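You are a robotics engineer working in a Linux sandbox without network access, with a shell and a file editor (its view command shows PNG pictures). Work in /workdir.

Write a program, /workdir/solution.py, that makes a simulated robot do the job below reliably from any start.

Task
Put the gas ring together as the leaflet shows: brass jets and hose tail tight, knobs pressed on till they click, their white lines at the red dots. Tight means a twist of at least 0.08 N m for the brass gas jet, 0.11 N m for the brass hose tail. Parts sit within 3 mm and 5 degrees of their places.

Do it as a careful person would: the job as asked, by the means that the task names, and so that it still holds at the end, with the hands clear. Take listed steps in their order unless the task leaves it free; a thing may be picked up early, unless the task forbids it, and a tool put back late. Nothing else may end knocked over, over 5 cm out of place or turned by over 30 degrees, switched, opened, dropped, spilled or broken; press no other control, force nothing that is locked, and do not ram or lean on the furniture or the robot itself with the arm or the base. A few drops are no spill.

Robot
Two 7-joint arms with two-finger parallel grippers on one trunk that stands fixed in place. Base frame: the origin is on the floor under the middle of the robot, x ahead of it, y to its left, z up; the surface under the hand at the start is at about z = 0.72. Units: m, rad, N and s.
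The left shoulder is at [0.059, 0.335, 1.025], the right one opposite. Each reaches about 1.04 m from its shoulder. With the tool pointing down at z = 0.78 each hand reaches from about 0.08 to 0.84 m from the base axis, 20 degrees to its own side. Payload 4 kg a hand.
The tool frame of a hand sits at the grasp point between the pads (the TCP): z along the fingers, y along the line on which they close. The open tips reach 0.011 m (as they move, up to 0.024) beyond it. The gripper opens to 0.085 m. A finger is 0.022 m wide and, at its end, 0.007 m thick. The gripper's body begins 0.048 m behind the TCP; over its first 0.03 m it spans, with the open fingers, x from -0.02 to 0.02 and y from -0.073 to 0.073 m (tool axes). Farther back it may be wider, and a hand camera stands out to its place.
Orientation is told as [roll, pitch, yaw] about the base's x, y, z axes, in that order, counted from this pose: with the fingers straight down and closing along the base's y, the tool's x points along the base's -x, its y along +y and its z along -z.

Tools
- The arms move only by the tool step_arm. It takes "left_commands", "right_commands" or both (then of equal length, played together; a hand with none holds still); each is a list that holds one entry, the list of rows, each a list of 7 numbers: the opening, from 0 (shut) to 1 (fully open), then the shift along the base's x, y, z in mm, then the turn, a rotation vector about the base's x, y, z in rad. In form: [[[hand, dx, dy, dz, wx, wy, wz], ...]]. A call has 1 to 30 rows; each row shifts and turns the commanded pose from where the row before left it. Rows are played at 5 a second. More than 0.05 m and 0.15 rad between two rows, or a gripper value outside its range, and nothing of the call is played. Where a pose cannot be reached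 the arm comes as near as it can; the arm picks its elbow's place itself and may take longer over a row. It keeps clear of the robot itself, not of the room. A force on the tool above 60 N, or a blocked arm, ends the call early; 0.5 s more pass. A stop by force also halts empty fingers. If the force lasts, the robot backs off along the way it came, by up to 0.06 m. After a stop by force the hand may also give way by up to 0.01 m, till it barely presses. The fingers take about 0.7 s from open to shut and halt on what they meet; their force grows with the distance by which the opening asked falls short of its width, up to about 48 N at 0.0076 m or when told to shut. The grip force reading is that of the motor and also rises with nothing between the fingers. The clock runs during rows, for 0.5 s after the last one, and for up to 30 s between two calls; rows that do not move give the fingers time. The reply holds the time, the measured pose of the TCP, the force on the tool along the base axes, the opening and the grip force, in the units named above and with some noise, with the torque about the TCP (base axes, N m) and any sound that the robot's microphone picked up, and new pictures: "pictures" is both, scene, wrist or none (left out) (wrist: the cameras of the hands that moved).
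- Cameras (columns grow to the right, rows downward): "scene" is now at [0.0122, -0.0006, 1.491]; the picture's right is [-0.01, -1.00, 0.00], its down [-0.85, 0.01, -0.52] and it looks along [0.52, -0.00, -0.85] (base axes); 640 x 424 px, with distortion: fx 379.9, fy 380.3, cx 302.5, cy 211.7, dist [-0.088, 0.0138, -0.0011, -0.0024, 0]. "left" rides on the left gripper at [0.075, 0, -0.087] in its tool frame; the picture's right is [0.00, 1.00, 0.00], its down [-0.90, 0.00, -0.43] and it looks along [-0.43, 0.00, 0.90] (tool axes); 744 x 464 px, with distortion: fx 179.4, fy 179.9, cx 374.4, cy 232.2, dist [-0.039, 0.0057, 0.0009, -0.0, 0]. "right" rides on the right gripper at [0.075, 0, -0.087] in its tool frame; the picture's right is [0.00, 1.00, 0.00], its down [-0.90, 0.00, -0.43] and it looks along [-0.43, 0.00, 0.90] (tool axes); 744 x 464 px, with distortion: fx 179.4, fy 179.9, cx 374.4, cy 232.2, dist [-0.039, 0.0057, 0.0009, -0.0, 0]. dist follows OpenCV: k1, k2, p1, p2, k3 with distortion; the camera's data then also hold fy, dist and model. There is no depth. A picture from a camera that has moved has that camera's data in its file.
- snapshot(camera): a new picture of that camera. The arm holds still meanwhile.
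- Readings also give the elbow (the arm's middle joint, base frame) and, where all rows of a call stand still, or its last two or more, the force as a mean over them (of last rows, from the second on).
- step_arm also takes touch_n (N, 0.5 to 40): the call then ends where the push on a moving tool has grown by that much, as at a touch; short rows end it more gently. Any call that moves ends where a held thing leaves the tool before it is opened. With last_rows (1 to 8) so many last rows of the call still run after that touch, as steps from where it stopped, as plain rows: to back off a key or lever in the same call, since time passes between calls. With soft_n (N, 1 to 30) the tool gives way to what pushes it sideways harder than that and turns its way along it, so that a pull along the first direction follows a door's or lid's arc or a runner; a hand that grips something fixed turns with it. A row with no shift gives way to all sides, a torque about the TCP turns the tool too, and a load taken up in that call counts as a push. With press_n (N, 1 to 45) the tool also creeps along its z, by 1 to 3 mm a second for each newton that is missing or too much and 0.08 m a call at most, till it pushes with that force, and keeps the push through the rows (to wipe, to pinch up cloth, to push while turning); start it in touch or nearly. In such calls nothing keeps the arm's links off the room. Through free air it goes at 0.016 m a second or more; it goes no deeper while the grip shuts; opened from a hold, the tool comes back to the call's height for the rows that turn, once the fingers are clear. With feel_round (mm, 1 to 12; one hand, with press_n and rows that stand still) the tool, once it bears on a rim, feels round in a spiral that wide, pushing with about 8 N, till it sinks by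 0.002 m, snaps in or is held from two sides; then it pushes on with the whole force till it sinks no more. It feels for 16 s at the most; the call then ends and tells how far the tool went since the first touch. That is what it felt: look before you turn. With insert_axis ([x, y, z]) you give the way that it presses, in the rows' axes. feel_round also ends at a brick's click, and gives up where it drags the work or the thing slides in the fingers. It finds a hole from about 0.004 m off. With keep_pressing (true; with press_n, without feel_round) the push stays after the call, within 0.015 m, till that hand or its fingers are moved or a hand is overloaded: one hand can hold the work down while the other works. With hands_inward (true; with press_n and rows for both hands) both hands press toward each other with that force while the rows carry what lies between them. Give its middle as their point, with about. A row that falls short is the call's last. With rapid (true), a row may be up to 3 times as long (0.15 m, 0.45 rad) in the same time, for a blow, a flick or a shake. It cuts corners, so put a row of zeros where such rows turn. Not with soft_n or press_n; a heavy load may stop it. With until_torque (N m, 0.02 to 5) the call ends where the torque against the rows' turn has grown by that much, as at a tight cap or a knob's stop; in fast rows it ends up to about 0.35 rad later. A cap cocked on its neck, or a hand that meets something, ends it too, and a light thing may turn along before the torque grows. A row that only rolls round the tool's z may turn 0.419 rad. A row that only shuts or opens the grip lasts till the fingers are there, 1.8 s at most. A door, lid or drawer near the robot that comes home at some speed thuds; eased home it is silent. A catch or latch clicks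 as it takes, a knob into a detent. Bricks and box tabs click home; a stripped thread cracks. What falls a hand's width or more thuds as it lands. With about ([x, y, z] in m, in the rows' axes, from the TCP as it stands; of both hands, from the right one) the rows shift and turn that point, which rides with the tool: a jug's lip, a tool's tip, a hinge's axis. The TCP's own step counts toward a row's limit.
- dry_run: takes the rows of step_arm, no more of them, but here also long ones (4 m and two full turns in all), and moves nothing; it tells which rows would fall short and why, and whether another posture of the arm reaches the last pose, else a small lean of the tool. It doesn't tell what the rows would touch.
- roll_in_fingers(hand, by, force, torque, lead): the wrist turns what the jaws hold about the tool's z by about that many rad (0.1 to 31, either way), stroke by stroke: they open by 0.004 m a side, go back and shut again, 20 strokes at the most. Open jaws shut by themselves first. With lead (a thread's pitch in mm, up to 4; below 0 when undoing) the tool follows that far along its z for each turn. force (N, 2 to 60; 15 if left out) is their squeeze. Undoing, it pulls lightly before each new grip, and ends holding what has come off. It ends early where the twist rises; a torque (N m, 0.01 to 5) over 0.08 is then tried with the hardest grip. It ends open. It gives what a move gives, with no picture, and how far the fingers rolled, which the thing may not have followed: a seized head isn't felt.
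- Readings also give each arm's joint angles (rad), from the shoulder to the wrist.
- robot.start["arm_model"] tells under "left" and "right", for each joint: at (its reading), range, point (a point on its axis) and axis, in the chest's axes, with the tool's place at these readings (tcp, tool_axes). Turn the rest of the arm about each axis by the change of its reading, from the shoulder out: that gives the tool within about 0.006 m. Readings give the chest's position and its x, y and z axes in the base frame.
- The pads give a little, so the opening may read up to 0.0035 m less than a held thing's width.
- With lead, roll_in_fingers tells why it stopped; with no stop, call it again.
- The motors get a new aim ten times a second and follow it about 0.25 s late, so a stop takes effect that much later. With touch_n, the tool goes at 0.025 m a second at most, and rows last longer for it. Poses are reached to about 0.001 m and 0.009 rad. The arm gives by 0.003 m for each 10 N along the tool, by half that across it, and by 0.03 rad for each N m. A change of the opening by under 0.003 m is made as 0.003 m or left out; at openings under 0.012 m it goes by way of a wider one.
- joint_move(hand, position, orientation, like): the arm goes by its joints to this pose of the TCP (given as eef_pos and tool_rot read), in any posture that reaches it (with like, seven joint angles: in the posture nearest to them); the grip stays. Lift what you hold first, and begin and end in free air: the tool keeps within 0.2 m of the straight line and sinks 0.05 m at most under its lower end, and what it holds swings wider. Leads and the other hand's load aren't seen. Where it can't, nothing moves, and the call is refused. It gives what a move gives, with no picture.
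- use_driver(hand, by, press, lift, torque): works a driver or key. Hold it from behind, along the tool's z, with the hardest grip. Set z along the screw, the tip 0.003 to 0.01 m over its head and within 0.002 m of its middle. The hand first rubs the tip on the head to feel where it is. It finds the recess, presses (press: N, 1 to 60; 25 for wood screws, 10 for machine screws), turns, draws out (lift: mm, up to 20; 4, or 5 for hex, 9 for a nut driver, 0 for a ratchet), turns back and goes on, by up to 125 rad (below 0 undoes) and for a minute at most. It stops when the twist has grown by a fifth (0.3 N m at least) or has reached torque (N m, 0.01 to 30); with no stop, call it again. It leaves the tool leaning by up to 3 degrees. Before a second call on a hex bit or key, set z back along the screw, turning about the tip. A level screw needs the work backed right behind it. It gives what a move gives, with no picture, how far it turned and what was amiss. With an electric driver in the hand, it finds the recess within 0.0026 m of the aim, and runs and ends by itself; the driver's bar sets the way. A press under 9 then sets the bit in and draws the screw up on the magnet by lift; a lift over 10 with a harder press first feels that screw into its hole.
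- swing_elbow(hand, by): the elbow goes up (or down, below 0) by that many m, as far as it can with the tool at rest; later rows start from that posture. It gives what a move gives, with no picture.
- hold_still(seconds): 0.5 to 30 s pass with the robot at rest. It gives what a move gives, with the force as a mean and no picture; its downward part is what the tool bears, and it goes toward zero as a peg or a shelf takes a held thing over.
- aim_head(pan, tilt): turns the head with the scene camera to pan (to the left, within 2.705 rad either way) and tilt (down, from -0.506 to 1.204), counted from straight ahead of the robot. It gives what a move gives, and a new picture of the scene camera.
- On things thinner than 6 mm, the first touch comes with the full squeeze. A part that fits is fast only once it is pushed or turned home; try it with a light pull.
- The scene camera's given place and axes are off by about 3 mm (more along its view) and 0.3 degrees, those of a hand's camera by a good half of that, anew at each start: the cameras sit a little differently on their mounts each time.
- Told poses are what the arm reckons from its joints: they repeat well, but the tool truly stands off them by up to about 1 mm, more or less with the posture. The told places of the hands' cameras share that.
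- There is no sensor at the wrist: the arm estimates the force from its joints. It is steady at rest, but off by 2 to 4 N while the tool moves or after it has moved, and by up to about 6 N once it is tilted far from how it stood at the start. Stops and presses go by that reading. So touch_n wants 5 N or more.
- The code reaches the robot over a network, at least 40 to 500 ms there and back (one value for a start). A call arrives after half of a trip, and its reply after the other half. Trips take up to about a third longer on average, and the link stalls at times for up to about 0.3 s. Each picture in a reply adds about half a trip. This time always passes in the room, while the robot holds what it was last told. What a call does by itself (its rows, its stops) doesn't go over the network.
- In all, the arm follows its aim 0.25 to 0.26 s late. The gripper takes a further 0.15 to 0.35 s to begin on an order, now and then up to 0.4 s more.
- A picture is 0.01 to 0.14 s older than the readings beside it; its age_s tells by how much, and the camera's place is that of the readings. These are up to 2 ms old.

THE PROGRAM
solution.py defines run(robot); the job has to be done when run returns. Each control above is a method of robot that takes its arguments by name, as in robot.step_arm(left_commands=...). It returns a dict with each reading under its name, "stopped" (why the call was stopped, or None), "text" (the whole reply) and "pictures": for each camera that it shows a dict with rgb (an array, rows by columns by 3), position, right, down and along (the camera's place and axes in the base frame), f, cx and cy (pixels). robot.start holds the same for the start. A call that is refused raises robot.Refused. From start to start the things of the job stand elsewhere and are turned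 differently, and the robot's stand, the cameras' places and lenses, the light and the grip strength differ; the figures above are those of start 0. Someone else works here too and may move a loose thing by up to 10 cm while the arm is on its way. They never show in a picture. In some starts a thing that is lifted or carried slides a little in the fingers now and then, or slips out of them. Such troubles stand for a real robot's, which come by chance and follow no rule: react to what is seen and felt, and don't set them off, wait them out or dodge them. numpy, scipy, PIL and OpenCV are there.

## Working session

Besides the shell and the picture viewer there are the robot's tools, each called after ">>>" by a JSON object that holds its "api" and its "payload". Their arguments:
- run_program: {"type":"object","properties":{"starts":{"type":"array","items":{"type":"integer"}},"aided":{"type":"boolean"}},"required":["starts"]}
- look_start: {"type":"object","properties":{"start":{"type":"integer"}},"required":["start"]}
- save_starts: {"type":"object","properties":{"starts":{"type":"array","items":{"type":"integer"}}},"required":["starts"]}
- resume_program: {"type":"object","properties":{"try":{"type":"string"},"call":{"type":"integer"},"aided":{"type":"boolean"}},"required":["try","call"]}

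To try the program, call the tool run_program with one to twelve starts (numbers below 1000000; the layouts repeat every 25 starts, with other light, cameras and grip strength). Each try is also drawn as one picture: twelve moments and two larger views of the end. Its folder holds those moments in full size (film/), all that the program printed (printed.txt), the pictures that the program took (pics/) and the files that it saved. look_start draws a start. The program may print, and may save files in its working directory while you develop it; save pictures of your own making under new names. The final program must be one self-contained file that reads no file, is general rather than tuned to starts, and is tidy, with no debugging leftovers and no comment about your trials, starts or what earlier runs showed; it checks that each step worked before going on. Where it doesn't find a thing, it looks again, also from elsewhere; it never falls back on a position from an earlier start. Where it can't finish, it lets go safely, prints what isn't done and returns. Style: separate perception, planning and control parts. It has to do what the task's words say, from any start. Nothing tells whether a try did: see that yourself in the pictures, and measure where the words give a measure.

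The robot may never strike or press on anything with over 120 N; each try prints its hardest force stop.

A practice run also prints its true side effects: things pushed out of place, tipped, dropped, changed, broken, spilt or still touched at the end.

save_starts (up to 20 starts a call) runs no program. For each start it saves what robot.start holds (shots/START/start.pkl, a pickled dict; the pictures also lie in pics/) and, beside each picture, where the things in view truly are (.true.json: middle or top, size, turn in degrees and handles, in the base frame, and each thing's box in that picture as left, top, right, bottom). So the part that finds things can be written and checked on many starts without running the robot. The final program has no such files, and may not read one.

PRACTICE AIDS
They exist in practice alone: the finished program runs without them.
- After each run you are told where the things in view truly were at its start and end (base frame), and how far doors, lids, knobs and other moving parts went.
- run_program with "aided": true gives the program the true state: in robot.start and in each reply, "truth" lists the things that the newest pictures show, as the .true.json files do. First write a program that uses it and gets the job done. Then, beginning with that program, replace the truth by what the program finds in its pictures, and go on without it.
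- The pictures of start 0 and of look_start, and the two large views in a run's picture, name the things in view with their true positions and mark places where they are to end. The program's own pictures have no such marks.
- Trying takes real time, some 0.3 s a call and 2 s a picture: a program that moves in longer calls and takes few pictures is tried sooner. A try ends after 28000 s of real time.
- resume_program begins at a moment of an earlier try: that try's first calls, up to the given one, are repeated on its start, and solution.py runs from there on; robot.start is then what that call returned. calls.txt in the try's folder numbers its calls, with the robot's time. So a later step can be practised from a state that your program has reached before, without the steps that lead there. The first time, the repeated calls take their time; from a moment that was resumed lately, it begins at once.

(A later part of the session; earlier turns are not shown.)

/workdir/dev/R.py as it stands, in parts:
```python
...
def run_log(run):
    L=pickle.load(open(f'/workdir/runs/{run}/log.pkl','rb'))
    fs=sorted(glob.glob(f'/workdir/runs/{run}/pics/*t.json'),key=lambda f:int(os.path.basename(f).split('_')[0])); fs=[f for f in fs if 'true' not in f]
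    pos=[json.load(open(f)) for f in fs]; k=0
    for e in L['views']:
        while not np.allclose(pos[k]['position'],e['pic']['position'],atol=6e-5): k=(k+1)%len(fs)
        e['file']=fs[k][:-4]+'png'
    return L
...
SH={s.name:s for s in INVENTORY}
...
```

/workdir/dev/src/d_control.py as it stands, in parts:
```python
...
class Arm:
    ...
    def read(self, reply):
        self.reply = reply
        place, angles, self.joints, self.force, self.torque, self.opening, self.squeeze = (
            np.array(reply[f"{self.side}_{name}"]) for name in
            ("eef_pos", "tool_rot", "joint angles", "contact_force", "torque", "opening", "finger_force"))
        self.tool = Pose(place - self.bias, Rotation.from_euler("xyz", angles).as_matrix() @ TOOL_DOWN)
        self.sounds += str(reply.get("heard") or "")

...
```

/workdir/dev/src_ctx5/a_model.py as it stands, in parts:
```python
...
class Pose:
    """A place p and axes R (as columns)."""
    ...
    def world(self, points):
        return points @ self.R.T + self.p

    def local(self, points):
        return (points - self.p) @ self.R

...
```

```bash
cd /workdir && cat dev/src/e_job.py; cat dev/hooks.py; cat dev/drops.py; cat dev/R.py dev/hl.sh dev/show.sh dev/t14.py dev/P.py
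```

```text
# ======================================================================================
# Job
# ======================================================================================

MAX_STEPS = 20
MAX_FASTENING_TRIES = 3
TWIST_MARGIN = 0.08
# Where a point is to lie in the tool's frame for each kind of view.
WIDE_VIEW = np.array([0.03, 0, 0.14])
SEARCH_VIEW = np.array([0.06, 0, 0.13])
CALIBRATION_VIEW = np.array([0.03, 0, 0.075])
PLUMB_VIEW = np.array([0.075, 0, 0.06])
CLOSE_PAIRS = np.array([[(0.045, -0.07, 0.05), (0.045, 0.07, 0.05)], [(0.1, 0, 0.05), (0, 0, 0.06)]])
SWEEP_YAWS = np.radians([25, 160, 95])


class Unfinished(Exception):
    """The job can't go on."""


class Job:
    def __init__(self, robot):
        self.arms = {side: Arm(robot, side) for side in SIDES}
        left, right = self.arms.values()
        left.partner, right.partner = right, left
        self.working = set(SIDES)
        self.bench = None
        self.to_do = list(SEATS)

    # ------------------------------------------------------------ sharing the bench between the arms

    def terrain(self):
        """The bench's height map; till the parts are found, a level that nothing rises above."""
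        known = self.bench and self.bench.loose + self.bench.fitted
        return self.bench.terrain() if known else Terrain(ROUGH_TABLE_Z + 0.08)

    def park(self, side):
        self.arms[side].park(self.terrain())
        self.working.discard(side)

    def use(self, side):
        """The arm of that side, with the other one out of its way."""
        for other in self.working - {side}:
            self.park(other)
        self.working.add(side)
        return self.arms[side]

    def postures(self):
        return {side: arm.posture() for side, arm in self.arms.items()}

    def side_for(self, point):
        """The arm that is at work if it has the point in easy reach, else the nearer one."""
        return min(SIDES, key=lambda side: np.linalg.norm(self.arms[side].chain.shoulder - point) - 0.1 * (side in self.working))

    def clear_hands(self):
        """Frees the hands that are at work and takes them away from the bench."""
        for side in list(self.working):
            with contextlib.suppress(Hindered):
                self.arms[side].get_free()
                self.park(side)

    # ------------------------------------------------------------ looking for the stove

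    def look_from(self, arm, poses, opening):
        views, terrain = [], self.terrain()
        for pose in poses:
            if route(arm.posture(MOVING_RESERVE), pose, terrain):
                views.append(arm.travel(pose, terrain, opening, look=True))
        return views

    def look_at(self, point, offsets, side=None):
        arm = self.use(side or self.side_for(point))
        poses = viewpoints(arm.posture(), point, offsets, self.terrain())
        if not poses:
            arm.park(self.terrain())
            poses = viewpoints(arm.posture(), point, offsets, self.terrain())
        return self.look_from(arm, poses, None)

    def locate_stove(self, views, z):
        """The stove's rough pose, from these views or else from over the bench; or None."""
        stove = find_stove(views, z)
        for x, y in itertools.product((0.6, 0.5, 0.7), (0.08, -0.08, 0.22, -0.22)):
            stove = stove or find_stove(self.look_at(np.array([x, y, z]), [WIDE_VIEW], "left" if y > 0 else "right"), z)
        return stove

    def calibrate_arm(self, side):
        """Views the red dots from all round. Returns those views and the stove's pose as this arm sees it."""
        arm, sign = self.use(side), SIDES[side]
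        tour = np.radians([(20, 28, 50), (20, 0, 0), (110, 0, 0), (200, 0, 0), (280, 0, 0), (190, 22, -20)])
        for _ in range(3):
            stove = self.bench.stove
            poses = [viewpoint(arm.chain, stove.world(RED_DOTS.mean(0)), CALIBRATION_VIEW, sign * yaw, self.terrain(), lean, sign * aside)
                     for yaw, lean, aside in tour]
            views = self.look_from(arm, poses, FULL_OPENING)
            result = calibrate(views, stove)
            if result:
                arm.mount, stove = result
                return views, stove
            self.bench.stove = self.locate_stove(views[-1:], stove.p[2]) or stove
        raise Unfinished("the stove's red dots can't be made out")

    def inspect_stove(self, rough):
        """The stove's pose from a view over each dot, on the side away from its knob; or None."""
        side = self.side_for(rough.world(RED_DOTS.mean(0)))
        points = rough.world(RED_DOTS + 0.02 * Y)
        return measure_stove([view for point in points for view in self.look_at(point, [PLUMB_VIEW], side)], rough)

    def check_stove(self):
        """Measures the stove, which stands loose, and follows it if it has been shifted."""
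        known = self.bench.stove
        stove, doubt = self.inspect_stove(known), MM
        if not stove:
            rough = self.locate_stove(self.look_at(known.world(RED_DOTS[0]), [WIDE_VIEW]), known.p[2]) or known
            stove = self.inspect_stove(rough)
            stove, doubt = (stove, doubt) if stove else (rough, 3 * MM)
        if np.abs(stove.world(RED_DOTS) - known.world(RED_DOTS)).max() > doubt:
            self.bench.move_stove(stove)

    # ------------------------------------------------------------ looking for the parts

    def sweep(self, yaw):
        """Wide views over the whole bench, each half by its own arm."""
        views = []
        for side, sign in SIDES.items():
            arm, poses = self.use(side), []
            for row, (x, lean) in enumerate(((0.165, 25), (0.035, 10), (-0.125, 0))):
                for y in (0.07, 0.23, 0.39)[::-1 if row % 2 else 1]:
                    point = self.bench.board.p + (x, sign * y, 0)
                    poses.append(viewpoint(arm.chain, point, WIDE_VIEW, sign * yaw, self.terrain(), np.radians(lean)))
            views += self.look_from(arm, poses, 0)
        return views

    def survey(self):
        """Calibrates both cameras, then finds the stove, the board, the leaflet and the parts."""
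        left, right = self.arms.values()
        stove = self.locate_stove([left.view(), right.view()], ROUGH_TABLE_Z + BOARD_HEIGHT + STOVE_HEIGHT)
        if not stove:
            raise Unfinished("the stove isn't in sight")
        bench = self.bench = Bench(stove)
        for side, arm in self.arms.items():
            arm.wall_y, arm.parking = bench.wall_y, parking_pose(side, bench.board.p[1])
        self.park("left")
        stove = self.calibrate_arm("right")[1]
        views, bench.stove = self.calibrate_arm("left")
        bench.board = bench.stove @ upright(BOARD_AT)
        if np.linalg.norm(stove.p - bench.stove.p) < 0.004:
            right.bias = stove.p - bench.stove.p
            right.read(right.reply)
        views += self.sweep(SWEEP_YAWS[0])
        bench.board = find_board(views, bench)
        bench.leaflet = find_leaflet(views, bench)
        self.take_stock(views)

    def discover(self, shapes, views, centre, reach):
        """Notes the parts that the views show near a place; a doubtful one only after a close look."""
        bench = self.bench
        found = find_parts(shapes, views, bench, search_grids(bench, centre, reach))
        bench.loose += found
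        for body in found:
            if body.score < GOOD_SCORE and not self.inspect(body):
                bench.loose.remove(body)
        return [body for body in found if body in bench.loose]

    def take_stock(self, views):
        """Finds all the parts that are still to be fitted, looking from other sides too if some are missing."""
        for yaw in [None, *SWEEP_YAWS[1:]]:
            views = views if yaw is None else views[-18:] + self.sweep(yaw)
            self.bench.loose = []
            if len(self.discover([seat.shape for seat in self.to_do], views, self.bench.board.p, 1)) == len(self.to_do):
                break

    def inspect(self, body, level=None):
        """Measures a body from close views, and sees whether the stove has stayed. Tells whether the body is there."""
        bench, views = self.bench, []
        for pair in CLOSE_PAIRS:
            views += self.look_at(body.middle, pair)
            if not dots_in_place(views[-2:], bench.stove, bench.terrain()):
                self.check_stove()
            terrain = bench.terrain(without=body)
            seen = measure(body.shape, body.pose, views, terrain, level)
            if seen.score < GOOD_SCORE or level is None and seen.pose.tilt > 0.01:
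                other = recognise(body.shape, body.pose.world(body.shape.bulk), views + body.views, terrain)
                seen = max(seen, measure(body.shape, other.pose, views, terrain), key=lambda body: body.score)
            if seen.score > GOOD_SCORE:
                break
        found = seen.score > (GOOD_SCORE if level is None else POOR_SCORE)
        if found:
            body.pose, body.score, body.views = seen.pose, seen.score, views
        return found

    def search(self, body, seat):
        """Looks for a part that has gone from its place: round about there, then on its seat, then everywhere."""
        bench = self.bench
        bench.loose = [other for other in bench.loose if other is not body]
        centre = np.array([np.clip(body.middle[0], 0.52, 0.8), body.middle[1], bench.board.p[2]])
        views = [view for x, y in ((-1, -1), (-1, 1), (1, 1), (1, -1))
                 for view in self.look_at(centre + (0.06 * x, 0.07 * y, 0), [SEARCH_VIEW], self.side_for(centre))]
        found = self.discover([body.shape], views, body.middle, 0.13 + body.shape.size)
        if found:
            return found[0]
        bench.loose.append(Body(seat.shape, seat.pose(bench.stove, seat.proud)))
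        if not self.inspect(bench.loose[-1]):
            self.take_stock(self.sweep(SWEEP_YAWS[0]))
        return self.part_for(seat)

    def part_for(self, seat):
        """Of the loose parts of the seat's kind, the one at the seat, else the one farthest to the seat's side."""
        parts = [body for body in self.bench.loose if body.shape is seat.shape]
        if not parts:
            raise Unfinished(f"the {seat.name} can't be found")
        place = seat.pose(self.bench.stove).p
        return max(parts, key=lambda body: (overlap(body, place, 0.02), body.pose.p[1] * np.sign(seat.at[1])))

    def sits_on(self, body, seat):
        """Whether a part is in its seat, or on its thread over it."""
        miss = seat.pose(self.bench.stove).inverse() @ body.pose
        spin = wrap(miss.yaw, body.shape.repeat) if body.shape.repeat else 0
        distance = np.linalg.norm(miss.p - Z * np.clip(miss.p[2], 0, seat.proud))
        return distance < 2.5 * MM and miss.tilt < np.radians(10 if seat.twist else 4) and abs(spin) < np.radians(3)

    # ------------------------------------------------------------ handling

    def carry(self, body, seat):
        """Makes a part's next move toward its seat. If it won't go there it is put back, and the stove is checked."""
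        move = plan_move(body, seat.pose(self.bench.stove, seat.proud), self.postures(), self.bench)
        if not move:
            raise Hindered("no arm can take it as it lies")
        arm, grips, terrain = self.use(move.side), grips_of(body.shape), self.bench.terrain(without=body)
        view = arm.travel(backed_off(body.pose @ move.hold), self.terrain(), grips.opening, look=True)
        seen = confirm(body, view, terrain)
        if not seen:
            raise Hindered("it isn't where it was")
        body.pose, body.views = seen.pose, []
        arm.take(body, move.hold)
        delivered = arm.deliver(move.goal, terrain, move.to_seat)
        set_down = delivered or arm.deliver(seen.pose, terrain)
        body.pose = move.goal if delivered and move.to_seat else arm.tool @ arm.load.pose
        if not set_down:
            raise Hindered("it slipped or is caught")
        arm.let_go(grips.release)
        if not delivered:
            self.check_stove()

    def tighten(self, body, seat):
        pose, terrain = seat.pose(self.bench.stove), self.bench.terrain(without=body)
        stroke = plan_stroke(body.shape, pose, self.postures(), terrain)
        if not stroke:
            raise Hindered(f"no arm can turn the {seat.name}")
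        arm, grips = self.use(stroke.side), grips_of(body.shape)
        arm.travel(backed_off(stroke.start), self.terrain(), grips.opening)
        tight = arm.screw(body.shape, stroke, pose.p, seat.proud, seat.twist + TWIST_MARGIN)
        arm.let_go(grips.release)
        return tight

    def press_home(self, body, seat):
        top = body.pose.world(Z * body.shape.height)
        arm = self.use(self.side_for(top))
        tool = plan_press(top, arm.posture(), self.terrain())
        if not tool:
            raise Hindered(f"the arm can't get over the {seat.name}")
        arm.travel(backed_off(tool, 0.03), self.terrain(), 0)
        clicked = arm.press(tool)
        arm.let_go(0)
        return clicked

    def place(self, seat):
        """Brings a part to its seat, by way of other places if need be, and looks at it after each move."""
        body, trouble = self.part_for(seat), "it doesn't stay in its place"
        known, lost = body.pose.tilt < 0.01 and not self.sits_on(body, seat), False
        for _ in range(MAX_STEPS):
            try:
                body = self.search(body, seat) if lost else body
                lost = not (known or self.inspect(body, body.pose.p[2] if self.sits_on(body, seat) else None))
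                if not lost and self.sits_on(body, seat):
                    return body
                if not lost:
                    self.carry(body, seat)
            except Hindered as hindrance:
                trouble, lost = hindrance, not self.sits_on(body, seat)
                self.clear_hands()
            known = False
        raise Unfinished(f"the {seat.name} can't be placed: {trouble}")

    def fit_part(self, seat):
        """Places a part and, if it is of that kind, screws or presses it home."""
        fasten = self.tighten if seat.twist else self.press_home if seat.clicks else None
        for _ in range(MAX_FASTENING_TRIES):
            body, fast = self.place(seat), not fasten
            if fasten:
                try:
                    fast = fasten(body, seat)
                    self.check_stove()
                except Hindered:
                    self.clear_hands()
            if fast:
                body.pose, body.views = seat.pose(self.bench.stove), []
                self.bench.loose.remove(body)
                self.bench.fitted.append(body)
                return
        raise Unfinished(f"the {seat.name} can't be fastened")

    def work(self):
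        self.survey()
        while self.to_do:
            self.fit_part(self.to_do[0])
            self.to_do.pop(0)


def run(robot):
    job = Job(robot)
    try:
        job.work()
        print("The gas ring is put together.")
    except (Unfinished, Hindered) as reason:
        print(f"Stopped, because {reason}. Not fitted:", ", ".join(seat.name for seat in job.to_do))
    finally:
        job.clear_hands()


# ======================= development hooks =======================
import pickle as _pk, time as _tm, traceback as _tb, os as _os
np.set_printoptions(precision=1, suppress=True, linewidth=220)
_S = dict(job=None, clock=0, truth=[], views=[], calls=0)
_LOG = open('log.txt', 'w')
def _p(*a, loud=False):
    line = f"[{_S['calls']} {_S['clock']:.0f}] " + ' '.join(str(x) for x in a)
    _LOG.write(line + '\n'); _LOG.flush()
    if loud: print(line)
_PLAIN = ('clock', 'left_', 'right_', 'chest', 'head pan', 'left joints allow', 'right joints allow', 'stops so')
class _Robot:
    def __init__(s, r): s._r = r; s.start = r.start; s.Refused = r.Refused
    def __getattr__(s, n):
        f = getattr(s._r, n)
        def call(**kw):
            d = f(**kw); _S['calls'] += 1; _S['clock'] = d.get('clock', _S['clock'])
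            if d.get('truth') and d.get('pictures'): _S['truth'] = d['truth']
            h = kw.get('hand') or ('left' if 'left_commands' in kw else 'right')
            ex = [l[:200] for l in d['text'].split('\n') if l and not l.startswith(_PLAIN)]
            o = {k: (len(v[0]) if k.endswith('commands') else v) for k, v in kw.items()}
            if d.get('heard'): _p('HEARD', d['heard'], loud=d['heard'] != 'snap')
            if d['stopped'] and 'force on the tool' not in d['stopped']: _p('STOP', d['stopped'][:110], loud=True)
            if h + '_eef_pos' in d:
                _p('   ', n, o, np.array(d[h + '_eef_pos']) * 1000, d[h + '_tool_rot'], 'F', d[h + '_contact_force'], 'T', d[h + '_torque'], 'o', d[h + '_opening'], d[h + '_finger_force'], 'q', d[h + '_joint angles'], '!' + str(d['stopped']) if d['stopped'] else '', ex or '')
            return d
        return call
def _true(body):
    l = [t for t in _S['truth'] if body.shape.name in t['name'] and 'size' in t]
    if not l: return ''
    t = min(l, key=lambda t: np.linalg.norm(body.middle - t['centre']))
    s = f"TRUE err {(body.middle - t['centre']) * 1000} tilt {t['tilt']} yaw {t['yaw']} z {t['foot_top_z']}"
    if body.shape.repeat: s += ' spinerr %.0f' % np.degrees(wrap(body.pose.yaw - np.radians(t['yaw'] + (180 if body.shape is KNOB else 45)), body.shape.repeat))
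    return s
def _d(b): return 'None' if b is None else f"{b.shape.name} {b.middle * 1000} tilt {np.degrees(b.pose.tilt):.0f} yaw {np.degrees(b.pose.yaw):.0f} score {b.score:.2f} {_true(b)}"
def _wrap(owner, name, after=None, before=None):
    f = owner[name] if isinstance(owner, dict) else getattr(owner, name)
    def g(*a, **k):
        if before: before(*a, **k)
        try: r = f(*a, **k)
        except Exception as e:
            _p('EXC in', name, repr(e), loud=name in ('take', 'travel')); raise
        if after: after(r, *a, **k)
        return r
    if isinstance(owner, dict): owner[name] = g
    else: setattr(owner, name, g)
_G = globals()
def _tilt(t): return round(float(np.degrees(np.arccos(np.clip(-t.z[2], -1, 1)))))
def _keep(v, arm):
    v.n = len(_S['views'])
    _S['views'].append(dict(call=_S['calls'], side=arm.side, pic={k: x for k, x in arm.reply['pictures'][arm.side].items() if k != 'rgb'}, tool=(arm.tool.p, arm.tool.R), opening=float(arm.opening), mount=arm.mount, truth=_S['truth']))
_wrap(Arm, 'view', _keep)
def _vs(b): return [v.n for v in b.views]
_wrap(_G, 'calibrate', lambda r, *a: _p('calibrate', r and (r[0] * 1000, r[1].p * 1000, round(np.degrees(r[1].yaw), 2))))
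_wrap(_G, 'find_parts', lambda r, sh, *a: (_p('find_parts', len(r), 'of', len(sh), loud=len(r) != len(sh)), [_p('  ', _d(b)[:90]) for b in r]))
_wrap(_G, 'confirm', lambda r, b, v, t: _p('confirm view', v.n, _d(r), 'moved', r and (r.middle - b.middle) * 1000, loud=r is None))
_wrap(_G, 'plan_move', lambda m, b, *a: _p('plan', b.shape.name, m and (m.side, _tilt(b.pose @ m.hold), _tilt(m.goal @ m.hold), 'seat' if m.to_seat else (m.goal.p * 1000, round(np.degrees(m.goal.tilt))))))
_wrap(_G, 'plan_stroke', lambda k, *a: _p('stroke', k and (k.side, _tilt(k.start), round(np.degrees(k.angle)))))
_wrap(Job, 'inspect', lambda r, j, b, *a: _p('inspect', r, _vs(b), _d(b), loud=not r))
_wrap(Job, 'sits_on', lambda r, j, b, s: r and _p('sits_on', s.name, r, (s.pose(j.bench.stove).inverse() @ b.pose).p * 1000))
_wrap(Arm, 'deliver', lambda r, a, g, *k: _p('deliver', r, 'off', ((a.tool @ a.load.pose).p - g.p) * 1000, 'o', a.opening, loud=not r))
_TW = []
_wrap(Arm, 'twist_round', lambda r, *a: _TW.append(r))
def _probed(r, *a):
    _p('probe %.2f' % r, np.round(100 * (np.array(_TW) - _TW[-1])).astype(int)); _TW.clear()
_wrap(Arm, 'resistance', _probed)
_wrap(Arm, 'screw', lambda r, *a: _p('screw', r, loud=not r))
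_wrap(Arm, 'press', lambda r, *a: _p('press', r, loud=not r))
_wrap(Arm, 'draw_out'); _wrap(Arm, 'take'); _wrap(Arm, 'reach'); _wrap(Arm, 'travel'); _wrap(Job, 'carry')
_wrap(_G, 'measure_stove', lambda r, v, s: _p('measure_stove', r and ((r.p - s.p) * 1000, round(np.degrees(r.yaw - s.yaw), 2)), loud=not r))
_wrap(_G, 'dots_in_place', lambda r, v, s, t: _p('dots', r, [[d if d is None else ((d - p) * 1000)[:2] for d in ds] for ds, p in zip(dots_in(v, s, t), s.world(RED_DOTS))], loud=not r))
_wrap(Bench, 'move_stove', lambda r, b, s: _p('STOVE now', s.p * 1000, np.degrees(s.yaw)))
_wrap(Job, 'search', None, lambda j, b, s: _p('SEARCH', b.shape.name, b.middle * 1000, loud=True))
_wrap(Job, 'take_stock', None, lambda j, v: _p('take_stock'))
def _pose(p): return p and (p.p, p.R)
def _state(j):
    b = j.bench
    return dict(stove=_pose(b.stove), board=_pose(b.board), leaflet=_pose(b.leaflet), loose=[(x.shape.name, _pose(x.pose)) for x in b.loose], fitted=[(x.shape.name, _pose(x.pose)) for x in b.fitted],
                arms={h: (a.mount, a.bias, a.joints, _pose(a.tool)) for h, a in j.arms.items()}, to_do=[s.name for s in j.to_do], working=set(j.working), call=_S['calls'])
_STATES = []
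def _step(j, s):
    _p('=====', s.name); _STATES.append(_state(j))
_wrap(Job, 'fit_part', None, _step)
_wrap(Job, '__init__', lambda r, j, *a: _S.update(job=j))
_run = run
def run(robot):
    try: _run(_Robot(robot))
    except Exception: _p(_tb.format_exc(), loud=True)
    _p('end; cpu %.0f' % _tm.process_time(), 'rss', __import__('resource').getrusage(0).ru_maxrss // 1000, loud=True)
    _pk.dump(dict(views=_S['views'], states=_STATES, model=robot.start.get('arm_model')), open('log.pkl', 'wb'))


# ======================= practice: let parts go on the way, to exercise the recovery =======================
_RNG = np.random.default_rng()
_DROP = dict(armed=False, events=[], count=0)
_deliver0, _move0 = Arm.deliver, Arm.move
def _deliver(a, goal, terrain, into_seat=False):
    _DROP['armed'] = into_seat and _DROP['count'] < 2 and _RNG.random() < (0.85, 0.5)[_DROP['count']]
    try: return _deliver0(a, goal, terrain, into_seat)
    finally: _DROP['armed'] = False
def _move(a, poses, look=False):
    if not (_DROP['armed'] and a.load and len(poses) > 3): return _move0(a, poses, look)
    _DROP['armed'] = False; _DROP['count'] += 1
    poses = between(a.tool, poses[0]) + poses[1:]
    k = int(_RNG.integers(1, len(poses) - 1)); poses = poses[:k + 3]
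    rows = [[0.0 if i < k else min(1.0, (a.opening + 0.03) / 0.085), *((y.p - x.p) / MM).tolist(), *turn_of(y.R @ x.R.T).tolist()] for i, (x, y) in enumerate(zip([a.tool] + poses, poses))]
    rows += [[rows[-1][0]] + [0.0] * 6] * 2
    while rows:
        a.call(a.robot.step_arm, **{f"{a.side}_commands": [rows[-30:] if len(rows) <= 30 else rows[:len(rows) - 20]]}); rows = [] if len(rows) <= 30 else rows[-20:]
    _p('DROP', a.load.shape.name, 'row', k, 'at', (a.tool @ a.load.pose).p * 1000)
    a.asked = rows[0][0] if rows else min(0.085, float(a.opening))
    raise Hindered('dropped')
Arm.deliver, Arm.move = _deliver, _move
Job.tighten = lambda j, b, s: True
Job.check_stove0 = Job.check_stove
def _truth_of(j, shape):
    others = [b for b in j.bench.loose + j.bench.fitted if b.shape is shape]
    l = [t for t in _S['truth'] if shape.name in t['name'] and 'size' in t]
    l = [t for t in l if not any(np.linalg.norm(b.middle - t['centre']) < 0.008 for b in others)]
    return l[0] if l else None
def _search(j, body, seat):
    bench = j.bench
    bench.loose = [o for o in bench.loose if o is not body]
    state = _state(j)
    centre = np.array([np.clip(body.middle[0], 0.52, 0.8), body.middle[1], bench.board.p[2]])
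    views = [v for x, y in ((-1, -1), (-1, 1), (1, 1), (1, -1)) for v in j.look_at(centre + (0.06 * x, 0.07 * y, 0), [SEARCH_VIEW], j.side_for(centre))]
    t = _truth_of(j, body.shape)
    if not t: raise Unfinished('gone')
    found = find_parts([body.shape], views, bench, search_grids(bench, body.middle, 0.13 + body.shape.size))
    ok = bool(found) and np.linalg.norm(found[0].middle - t['centre']) < 0.012
    c = np.array(t['centre']); _p('LANDED', body.shape.name, c * 1000, 'tilt', t['tilt'], 'moved', (c - body.middle) * 1000, 'FOUND' if ok else 'MISSED')
    if c[2] < 0.7: raise Unfinished('on the floor')
    new = found[0] if ok else Body(body.shape, upright(c - body.shape.middle))
    bench.loose.append(new)
    close = []
    if not ok or t['tilt'] > 3:
        close = [v for pair in CLOSE_PAIRS for v in j.look_at(c, pair)]
        if not ok:
            b = recognise(body.shape, c, close + views, bench.terrain(without=new)); new.pose, new.views = b.pose, b.views
            _p('oracle', _d(b))
    _STATES.append(dict(state, drop=dict(shape=body.shape.name, seat=seat.name, last=_pose(body.pose), truth=t, views=[v.n for v in views], close=[v.n for v in close], found=ok)))
    return new
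Job.search = _search
MAX_STEPS = 7
def _work(j):
    j.survey()
    while j.to_do:
        seat = j.to_do[0]; _DROP['count'] = 0
        try: j.fit_part(seat)
        except (Unfinished, Hindered) as e:
            _p('GAVE UP', repr(e), loud=True); j.clear_hands()
            if seat.shape in (THROAT, LARGE_CROWN, SMALL_CROWN):
                j.to_do = [seat] + [s for s in j.to_do[1:] if s.name.split()[0] != seat.name.split()[0] or s.shape is SUPPORT]
        j.to_do.pop(0)
Job.work = _work
# load views of a run made with hooks
exec(open('/workdir/dev/P.py').read())
import json
from PIL import Image
def run_log(run):
    L=pickle.load(open(f'/workdir/runs/{run}/log.pkl','rb'))
    fs=sorted(glob.glob(f'/workdir/runs/{run}/pics/*t.json'),key=lambda f:int(os.path.basename(f).split('_')[0])); fs=[f for f in fs if 'true' not in f]
    pos=[json.load(open(f)) for f in fs]; k=0
    for e in L['views']:
        while not np.allclose(pos[k]['position'],e['pic']['position'],atol=6e-5): k=(k+1)%len(fs)
        e['file']=fs[k][:-4]+'png'
    return L
def get_view(L,n):
    e=L['views'][n]
    pic=dict(e['pic'],rgb=np.array(Image.open(e['file']).convert('RGB')))
    v=View(pic,Pose(*e['tool']),e['opening'],e['mount']); v.rgb=pic['rgb']; v.truth=e['truth']; v.n=n; return v
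SH={s.name:s for s in INVENTORY}
def bench_of(st):
    B=Bench(Pose(*st['stove'])); B.board=Pose(*st['board']); B.leaflet=st['leaflet'] and Pose(*st['leaflet'])
    B.loose=[Body(SH[n],Pose(*p)) for n,p in st['loose']]; B.fitted=[Body(SH[n],Pose(*p)) for n,p in st['fitted']]
    return B
hl () 
{ 
    grep -v '^\[[0-9]* [0-9]*\]     ' runs/$1/log.txt | awk -F'[][ ]' -v a=$2 -v b=$3 '$2>=a && $2<=b' | grep -v 'dots True\|EXC in carry\|EXC in travel Hindered(.dropped' | sed -E 's/ +/ /g; s/array//g' | cut -c1-${4:-170}
}
#!/bin/sh
# show.sh run from to [width]
awk -F'[][ ]' -v a=$2 -v b=$3 '$2>=a && $2<=b' /workdir/runs/$1/log.txt | sed -E "s/'(left|right)_commands'/\1/; s/step_arm //; s/ +/ /g" | cut -c1-${4:-200}
exec(open('dev/R.py').read())
L=run_log('015_start46'); B=bench_of(L['states'][5]); print([b.shape.name for b in B.loose])
B.loose=[b for b in B.loose if not (b.shape is DISH and b.pose.p[1]>0)]
V=[get_view(L,n) for n,e in enumerate(L['views']) if 337<e['call']<=341]
c=np.array([.665,.195,.784]); ims=[util.view(cam(v),c,.11,300,gam=1)[0] for v in V]
ter=B.terrain(); row=[]
for g in search_grids(B,np.array([.716,.138,.83]),.18):
    cm=contrast_map(V,g,ter)
    for k in (0,1): row.append(cv2.resize(cv2.cvtColor(np.clip(128+cm[::-1,::-1,k]*200,0,255).astype(np.uint8),cv2.COLOR_GRAY2BGR),(300,300)))
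    print([(round(r,2),(p*1000).round()) for r,p in likely_places(DISH,cm,g)[:5]])
b=recognise(DISH,c,V,ter); print(b.score,b.middle,np.degrees(b.pose.tilt))
cv2.imwrite('dev/v/a.png',np.vstack([np.hstack(ims),np.hstack(row)]))
# dev helpers on top of the sources
import sys,pickle,time,glob,os; sys.path.insert(0,'/workdir/dev')
for f in sorted(glob.glob('/workdir/dev/src/*.py')): exec(compile(open(f).read(),f,'exec'))
import util
INVENTORY={x.shape:sum(y.shape is x.shape for y in SEATS) for x in SEATS}
np.set_printoptions(precision=2,suppress=True,linewidth=200)
def mkview(e,mount=np.zeros(6),bias=np.zeros(3)):
    h=e['hand']; r=e['read']
    if h=='scene': v=View(e['pic'])
    else: v=View(e['pic'],Pose(np.array(r[h+'_eef_pos'])-bias,Rotation.from_euler('xyz',r[h+'_tool_rot']).as_matrix()@TOOL_DOWN),r[h+'_opening'],mount)
    v.tag=e['tag']; v.side=h; v.rgb=e['pic']['rgb']; return v
def shape_of(t): return ([s for s in INVENTORY if s.name in t['name']] or [None])[0]
def load(path,verbose=False):
    L=pickle.load(open(path,'rb')); T={}
    for e in L:
        for t in e['truth'] or []:
            if 'size' in t: T[(t['name'],tuple(t['centre']))]=t
    V=[mkview(e) for e in L]; st=find_stove([v for v in V if v.tag=='survey0'],.772); cal={}
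    for h in SIDES: cal[h]=calibrate([v for v in V if v.side==h and v.tag=='cal'],st)
    if verbose: print('stove',st.p*1000,[(h,c[0]*1000,c[1].p*1000,round(np.degrees(c[1].yaw),2)) for h,c in cal.items()])
    st=cal['left'][1]
    V=[mkview(e,cal[e['hand']][0],cal[e['hand']][1].p-st.p) if e['hand'] in cal else mkview(e) for e in L]
    board=Body(BOARD,st@upright([-.038,0,-STOVE_HEIGHT])); ter=Terrain(st.p[2]-STOVE_HEIGHT-BOARD_HEIGHT,[board]+stove_bodies(st))
    return V,[t for t in T.values() if shape_of(t)],st,ter,T
def cam(s):
    c=util.Cam.__new__(util.Cam); c.p=s.pose.p; c.R=s.pose.R.T; c.K=np.array([[s.focal[0],0,s.centre[0]],[0,s.focal[1],s.centre[1]],[0,0,1]]); c.D=s.lens; c.rgb=getattr(s,'rgb',None)
    if c.rgb is None: c.rgb=np.clip(s.colour-10,0,255).astype(np.uint8)
    return c
def overlay(b,v,ter=None,px=200,pad=.008,txt=None):
    im,pr=util.view(cam(v),b.middle,b.shape.size+pad,px,gam=.8); P,n,outer=outline(b.shape,b.pose,v,ter)
    util.draw(im,pr(P[outer]),(0,255,0)); util.draw(im,pr(P[~outer]),(255,0,255))
    if txt: cv2.putText(im,txt,(2,12),0,.42,(255,255,255))
    return im
```

```bash
cd /workdir && cp -r dev/src dev/src_ctx6 && cat > dev/t20.py <<'EOF'
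exec(open('dev/R.py').read())
def cases():
    out=[]
    for s in (104,107,108,109,111,112):
        L=run_log(f'016_start{s}')
        for st in L['states']:
            if 'drop' in st: out.append((s,L,st))
    return out
if __name__=='__main__':
    for i,(s,L,st) in enumerate(cases()):
        d=st['drop']; t=d['truth']; last=Pose(*d['last']).world(SH[d['shape']].middle)
        c=np.array(t['centre']); loc=Pose(*st['stove']).local(c)
        print(i,s,st['call'],d['shape'][:12].ljust(12),(loc*1000).round().astype(int),'tilt',t['tilt'],'moved',round(np.linalg.norm((c-last)[:2])*1000),'ok' if d['found'] else 'MISS',len(d['views']),len(d['close']))
EOF
python3 dev/t20.py
```

```text
0 104 71 hose tail    [46  0 17] tilt 0 moved 34 ok 4 0
1 104 118 gas jet      [-162 -102  -34] tilt 0 moved 27 ok 4 0
2 104 132 gas jet      [-14 -99   8] tilt 0 moved 38 ok 4 0
3 104 163 knob         [-73  49  13] tilt 0 moved 2 ok 4 0
4 104 203 knob         [-95 -85   9] tilt 0 moved 12 ok 4 0
5 104 226 knob         [-74 -49  13] tilt 0 moved 1 ok 4 0
6 104 251 drip ring    [-144  368  -36] tilt 0 moved 5 ok 4 0
7 104 278 drip ring    [-165 -388  -36] tilt 0 moved 95 ok 4 0
8 104 292 drip ring    [-165 -389  -36] tilt 0 moved 36 ok 4 0
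9 104 320 burner throa [ 56 297 -23] tilt 80 moved 147 ok 4 4
10 104 352 burner throa [ 25 121  29] tilt 70 moved 25 ok 4 4
11 104 370 burner throa [ 29 121  29] tilt 71 moved 4 ok 4 4
12 104 403 burner throa [ 25 -99  22] tilt 0 moved 2 MISS 4 4
13 104 449 small flame  [-10 236 -37] tilt 0 moved 71 ok 4 0
14 104 474 large burner [-33 312 -36] tilt 0 moved 98 ok 4 0
15 104 488 large burner [-31 264 -36] tilt 0 moved 49 ok 4 0
16 104 530 small burner [-72  -1   6] tilt 0 moved 2 ok 4 0
17 104 538 small burner [-72  -1   6] tilt 0 moved 1 ok 4 0
18 104 586 pan support  [  19 -248   11] tilt 19 moved 74 ok 4 4
19 104 604 pan support  [  15 -237   13] tilt 20 moved 8 MISS 4 4
20 107 76 hose tail    [128  12 -43] tilt 106 moved 50 ok 4 4
21 107 91 hose tail    [128  12 -43] tilt 106 moved 1 ok 4 4
22 107 104 hose tail    [128  12 -43] tilt 106 moved 1 ok 4 4
23 107 117 hose tail    [128  12 -43] tilt 106 moved 1 ok 4 4
24 107 138 gas jet      [-138   59  -33] tilt 0 moved 59 ok 4 0
25 107 168 gas jet      [-67 -96   9] tilt 0 moved 60 ok 4 0
26 107 199 knob         [-151  107  -32] tilt 0 moved 46 ok 4 0
27 107 213 knob         [-143  102  -32] tilt 0 moved 39 ok 4 0
28 107 223 knob         [-143  102  -32] tilt 0 moved 1 ok 4 0
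29 107 271 knob         [-75 -48  14] tilt 0 moved 1 MISS 4 4
30 107 292 knob         [-83 -56  18] tilt 39 moved 11 ok 4 4
31 107 311 knob         [-75 -49  14] tilt 0 moved 1 MISS 4 4
32 107 341 knob         [-75 -48  14] tilt 0 moved 1 ok 4 0
33 107 372 drip ring    [-74 298 -35] tilt 0 moved 57 ok 4 0
34 107 400 drip ring    [  -4 -152   13] tilt 8 moved 62 MISS 4 4
35 107 431 burner throa [ 31 128  30] tilt 23 moved 31 ok 4 4
36 107 487 small flame  [-19 240 -36] tilt 0 moved 0 ok 4 0
37 107 514 large burner [-47 143   7] tilt 0 moved 85 ok 4 0
38 107 522 large burner [-47 143   7] tilt 0 moved 1 ok 4 0
39 107 530 large burner [-47 143   7] tilt 0 moved 1 ok 4 0
40 107 538 large burner [-47 143   7] tilt 0 moved 1 ok 4 0
41 107 546 large burner [-47 143   7] tilt 0 moved 1 ok 4 0
42 107 554 large burner [-47 143   7] tilt 0 moved 1 ok 4 0
43 107 610 pan support  [ 36 244  13] tilt 19 moved 68 ok 4 4
44 107 638 pan support  [27 79 37] tilt 4 moved 21 MISS 4 4
45 107 657 pan support  [34 94 37] tilt 3 moved 10 ok 4 0
46 108 74 hose tail    [-22   1  18] tilt 0 moved 64 ok 4 0
47 108 88 hose tail    [80  0 26] tilt 0 moved 0 ok 4 0
48 108 104 gas jet      [-161   45  -33] tilt 0 moved 33 ok 4 0
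49 108 134 gas jet      [-76 -86   9] tilt 0 moved 36 ok 4 0
50 108 148 gas jet      [-23 -87  10] tilt 143 moved 48 ok 4 4
51 108 199 gas jet      [ 15 -70   9] tilt 90 moved 30 ok 4 4
52 108 241 knob         [-138  128  -32] tilt 0 moved 340 MISS 4 4
53 108 259 knob         [-130  116  -32] tilt 0 moved 8 ok 4 0
54 108 273 knob         [-156  102  -32] tilt 0 moved 91 ok 4 0
55 108 311 knob         [-154  -95  -32] tilt 180 moved 60 ok 4 4
56 108 343 knob         [-52 -16  10] tilt 180 moved 25 ok 4 4
57 108 401 drip ring    [-55 242 -26] tilt 13 moved 83 MISS 4 4
58 108 419 drip ring    [-11 195  -7] tilt 50 moved 61 MISS 4 4
59 108 454 drip ring    [-156 -412  -35] tilt 0 moved 33 ok 4 0
60 108 469 drip ring    [ 25 -98   7] tilt 0 moved 2 MISS 4 4
61 108 488 burner throa [ 97 257 -23] tilt 0 moved 37 ok 4 0
62 108 502 burner throa [ 29 124  26] tilt 4 moved 28 ok 4 4
63 108 543 burner throa [24 99 25] tilt 9 moved 4 MISS 4 4
64 108 555 burner throa [24 99 25] tilt 9 moved 2 MISS 4 4
65 108 567 burner throa [24 99 25] tilt 9 moved 2 MISS 4 4
66 108 600 small flame  [-24 256 -36] tilt 0 moved 4 ok 4 0
67 108 614 small flame  [-17 153  14] tilt 22 moved 76 ok 4 4
68 108 632 small flame  [-22 145  14] tilt 22 moved 18 ok 4 4
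69 108 678 small burner [-39  36   7] tilt 180 moved 96 ok 4 4
70 108 693 small burner [-39  36   7] tilt 180 moved 1 ok 4 4
71 108 706 small burner [-39  36   7] tilt 180 moved 1 ok 4 4
72 108 719 small burner [-39  36   7] tilt 180 moved 1 ok 4 4
73 108 732 small burner [-39  36   7] tilt 180 moved 1 ok 4 4
74 108 753 pan support  [ 89 401 -11] tilt 6 moved 0 ok 4 4
75 108 771 pan support  [ 57 332  -9] tilt 0 moved 69 ok 4 0
76 108 792 pan support  [25 98 38] tilt 4 moved 2 MISS 4 4
77 108 826 pan support  [  17 -243   13] tilt 19 moved 69 ok 4 4
78 108 844 pan support  [  51 -220   17] tilt 24 moved 40 MISS 4 4
79 109 55 hose tail    [-72   0   9] tilt 106 moved 1 ok 4 4
80 109 99 hose tail    [-72  -3   9] tilt 106 moved 3 ok 4 4
81 109 144 gas jet      [-145   58  -33] tilt 0 moved 67 ok 4 0
82 109 158 gas jet      [-21  83  10] tilt 143 moved 47 ok 4 4
83 109 188 gas jet      [22 63  9] tilt 90 moved 34 ok 4 4
84 109 235 gas jet      [ -2 -88   9] tilt 180 moved 29 ok 4 4
85 109 253 gas jet      [-20 -77   9] tilt 90 moved 48 ok 4 4
86 109 314 knob         [-129  116  -32] tilt 0 moved 56 ok 4 0
87 109 350 knob         [-75 -48  14] tilt 0 moved 1 ok 4 0
88 109 374 drip ring    [-127  366  -35] tilt 0 moved 9 ok 4 0
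89 109 388 drip ring    [-108  325  -35] tilt 0 moved 14 ok 4 0
90 109 402 drip ring    [-111  328  -35] tilt 0 moved 38 ok 4 0
91 109 416 drip ring    [-94 283 -28] tilt 9 moved 18 MISS 4 4
92 109 450 drip ring    [ -60 -239  -26] tilt 13 moved 48 MISS 4 4
93 109 482 burner throa [149 270 -31] tilt 80 moved 89 ok 4 4
94 109 515 burner throa [ 34 123  30] tilt 14 moved 12 ok 4 4
95 109 548 burner throa [  54 -239  -21] tilt 80 moved 89 ok 4 4
96 109 566 burner throa [  12 -207  -17] tilt 56 moved 60 MISS 4 4
97 109 597 large flame  [ -13 -212  -36] tilt 0 moved 47 ok 4 0
98 109 626 small flame  [-26 135  15] tilt 24 moved 57 ok 4 4
99 109 645 small flame  [ 5 19  9] tilt 8 moved 17 ok 4 4
100 109 676 large burner [-32 146  11] tilt 13 moved 42 ok 4 4
101 109 694 large burner [-41 148   7] tilt 0 moved 83 ok 4 0
102 109 723 small burner [-158 -256  -35] tilt 0 moved 28 ok 4 0
103 109 737 small burner [ 26 -98  50] tilt 0 moved 2 MISS 4 4
104 109 758 pan support  [ 16 349  -9] tilt 0 moved 74 ok 4 0
105 109 772 pan support  [ 16 260  -9] tilt 0 moved 92 ok 4 0
106 109 800 pan support  [  17 -307   -9] tilt 0 moved 53 ok 4 0
107 111 76 hose tail    [27 -1 18] tilt 0 moved 52 ok 4 0
108 111 90 hose tail    [44  0 18] tilt 0 moved 36 ok 4 0
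109 111 149 knob         [-139  135  -32] tilt 0 moved 49 ok 4 0
110 111 163 knob         [-112   73  -26] tilt 90 moved 45 ok 4 4
111 111 175 knob         [-112   73  -26] tilt 90 moved 0 ok 4 4
112 111 187 knob         [-112   73  -26] tilt 90 moved 1 ok 4 4
113 111 199 knob         [-112   73  -26] tilt 90 moved 1 ok 4 4
114 111 211 knob         [-112   73  -26] tilt 90 moved 1 ok 4 4
115 111 234 knob         [-90 -75  10] tilt 0 moved 30 ok 4 0
116 111 271 drip ring    [-91 367 -35] tilt 0 moved 92 ok 4 0
117 111 285 drip ring    [-87 324 -35] tilt 0 moved 24 ok 4 0
118 111 315 drip ring    [-165 -366  -35] tilt 0 moved 75 ok 4 0
119 111 329 drip ring    [ -48 -210   -6] tilt 26 moved 61 MISS 4 4
120 111 361 burner throa [ 51 206 -21] tilt 80 moved 84 ok 4 4
121 111 381 burner throa [ 33 132  30] tilt 33 moved 17 MISS 4 4
122 111 416 burner throa [ 161 -215  -31] tilt 80 moved 55 ok 4 4
123 111 435 burner throa [ 253 -320  -31] tilt 80 moved 162 MISS 4 4
124 111 464 burner throa [-129  -55  -21] tilt 80 moved 41 ok 4 4
125 111 552 pan support  [ 29 316  -9] tilt 0 moved 43 ok 4 0
126 111 580 pan support  [  26 -327   -9] tilt 0 moved 41 ok 4 0
127 111 594 pan support  [  41 -193   29] tilt 39 moved 65 MISS 4 4
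128 111 606 pan support  [  67 -189   19] tilt 26 moved 29 MISS 4 4
129 112 72 hose tail    [36  0 18] tilt 0 moved 43 ok 4 0
130 112 102 gas jet      [-112   64  -33] tilt 0 moved 69 ok 4 0
131 112 111 gas jet      [-112   64  -33] tilt 0 moved 2 ok 4 0
132 112 120 gas jet      [-112   64  -33] tilt 0 moved 1 ok 4 0
133 112 129 gas jet      [-112   64  -33] tilt 0 moved 1 ok 4 0
134 112 138 gas jet      [-112   64  -33] tilt 0 moved 1 ok 4 0
135 112 147 gas jet      [-112   64  -33] tilt 0 moved 1 ok 4 0
136 112 164 gas jet      [-150  -24  -33] tilt 0 moved 1 ok 4 0
137 112 178 gas jet      [-130  -28  -33] tilt 0 moved 42 ok 4 0
138 112 207 knob         [-137  131  -32] tilt 0 moved 104 MISS 4 4
139 112 219 knob         [-137  131  -32] tilt 0 moved 14 MISS 4 4
140 112 231 knob         [-137  131  -32] tilt 0 moved 15 MISS 4 4
141 112 243 knob         [-137  131  -32] tilt 0 moved 10 MISS 4 4
142 112 255 knob         [-137  131  -32] tilt 0 moved 12 MISS 4 4
143 112 267 knob         [-137  131  -32] tilt 0 moved 13 MISS 4 4
144 112 290 knob         [-137  131  -32] tilt 0 moved 189 MISS 4 4
145 112 302 knob         [-137  131  -32] tilt 0 moved 15 MISS 4 4
146 112 314 knob         [-137  131  -32] tilt 0 moved 10 MISS 4 4
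147 112 326 knob         [-137  131  -32] tilt 0 moved 11 MISS 4 4
148 112 338 knob         [-137  131  -32] tilt 0 moved 15 MISS 4 4
149 112 350 knob         [-137  131  -32] tilt 0 moved 9 MISS 4 4
150 112 373 drip ring    [-154  352  -35] tilt 0 moved 311 MISS 4 4
151 112 385 drip ring    [-154  352  -35] tilt 0 moved 5 MISS 4 4
152 112 397 drip ring    [-154  352  -35] tilt 0 moved 4 MISS 4 4
153 112 409 drip ring    [-154  352  -35] tilt 0 moved 4 MISS 4 4
154 112 421 drip ring    [-154  352  -35] tilt 0 moved 4 MISS 4 4
155 112 433 drip ring    [-154  352  -35] tilt 0 moved 4 MISS 4 4
156 112 456 drip ring    [-154  352  -35] tilt 0 moved 482 MISS 4 4
157 112 468 drip ring    [-154  352  -35] tilt 0 moved 3 MISS 4 4
158 112 480 drip ring    [-154  352  -35] tilt 0 moved 8 MISS 4 4
159 112 492 drip ring    [-154  352  -35] tilt 0 moved 2 MISS 4 4
160 112 504 drip ring    [-154  352  -35] tilt 0 moved 9 MISS 4 4
161 112 516 drip ring    [-154  352  -35] tilt 0 moved 2 MISS 4 4
162 112 539 burner throa [150 266 -33] tilt 0 moved 212 MISS 4 4
163 112 551 burner throa [150 266 -33] tilt 0 moved 3 MISS 4 4
164 112 563 burner throa [150 266 -33] tilt 0 moved 8 MISS 4 4
165 112 575 burner throa [150 266 -33] tilt 0 moved 8 MISS 4 4
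166 112 587 burner throa [150 266 -33] tilt 0 moved 4 MISS 4 4
167 112 599 burner throa [150 266 -33] tilt 0 moved 17 MISS 4 4
168 112 622 burner throa [  66 -236  -23] tilt 0 moved 145 MISS 4 4
169 112 634 burner throa [  66 -236  -23] tilt 0 moved 2 MISS 4 4
170 112 646 burner throa [  66 -236  -23] tilt 0 moved 4 MISS 4 4
171 112 658 burner throa [  66 -236  -23] tilt 0 moved 5 MISS 4 4
172 112 670 burner throa [  66 -236  -23] tilt 0 moved 4 MISS 4 4
173 112 682 burner throa [  66 -236  -23] tilt 0 moved 3 MISS 4 4
```

```bash
cd /workdir && ls runs; for r in runs/014_* runs/015_*; do echo $r; grep -h "slipped\|left the tool\|leaves\|STOP" $r/log.txt | grep -v "^\[[0-9 ]*\]     " | cut -c1-150 | head -12; done
```

```text
002_start1
004_start1
005_start2
006_start2
007_start2
008_start2
009_start2
010_start3
011_start0
011_start17
011_start19
011_start4
012_start2
013_start1
013_start17
013_start19
013_start2
013_start21
013_start4
014_start26
014_start27
014_start41
014_start42
014_start44
014_start46
015_start103
015_start106
015_start112
015_start113
015_start122
015_start46
016_start104
016_start107
016_start108
016_start109
016_start111
016_start112
runs/014_start26
runs/014_start27
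runs/014_start41
runs/014_start42
[158 392] STOP stopped in row 4 (right hand): the held thing left the tool; the commanded pose is now the measured one
[158 392] EXC in travel Hindered('stopped in row 4 (right hand): the held thing left the tool; the commanded pose is now the measured one')
[460 1114] STOP stopped in row 7 (right hand): the held thing left the tool; the commanded pose is now the measured one
[460 1114] EXC in travel Hindered('stopped in row 7 (right hand): the held thing left the tool; the commanded pose is now the measured one')
[492 1196] STOP stopped in row 6 (right hand): the held thing left the tool; the commanded pose is now the measured one
[492 1196] EXC in travel Hindered('stopped in row 6 (right hand): the held thing left the tool; the commanded pose is now the measured one')
[532 1285] STOP stopped in row 7 (left hand): the held thing left the tool; the commanded pose is now the measured one
[532 1285] EXC in travel Hindered('stopped in row 7 (left hand): the held thing left the tool; the commanded pose is now the measured one')
[564 1353] STOP stopped in row 4 (right hand): the held thing left the tool; the commanded pose is now the measured one
[564 1353] EXC in travel Hindered('stopped in row 4 (right hand): the held thing left the tool; the commanded pose is now the measured one')
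runs/014_start44
runs/014_start46
[180 474] STOP stopped in row 2 (left hand): it sank and bears again, or is held from two sides; the commanded pose is now th
[225 574] STOP stopped in row 2 (left hand): it sank and bears again, or is held from two sides; the commanded pose is now th
[271 676] STOP stopped in row 2 (left hand): it sank and bears again, or is held from two sides; the commanded pose is now th
runs/015_start103
runs/015_start106
runs/015_start112
runs/015_start113
runs/015_start122
runs/015_start46
[334 820] STOP stopped in row 13 (left hand): the held thing left the tool; the commanded pose is now the measured one
[334 820] EXC in travel Hindered('stopped in row 13 (left hand): the held thing left the tool; the commanded pose is now the measured one')
[334 820] EXC in carry Hindered('it slipped or is caught')
[416 1071] STOP stopped in row 2 (right hand): it sank and bears again, or is held from two sides; the commanded pose is now t
```

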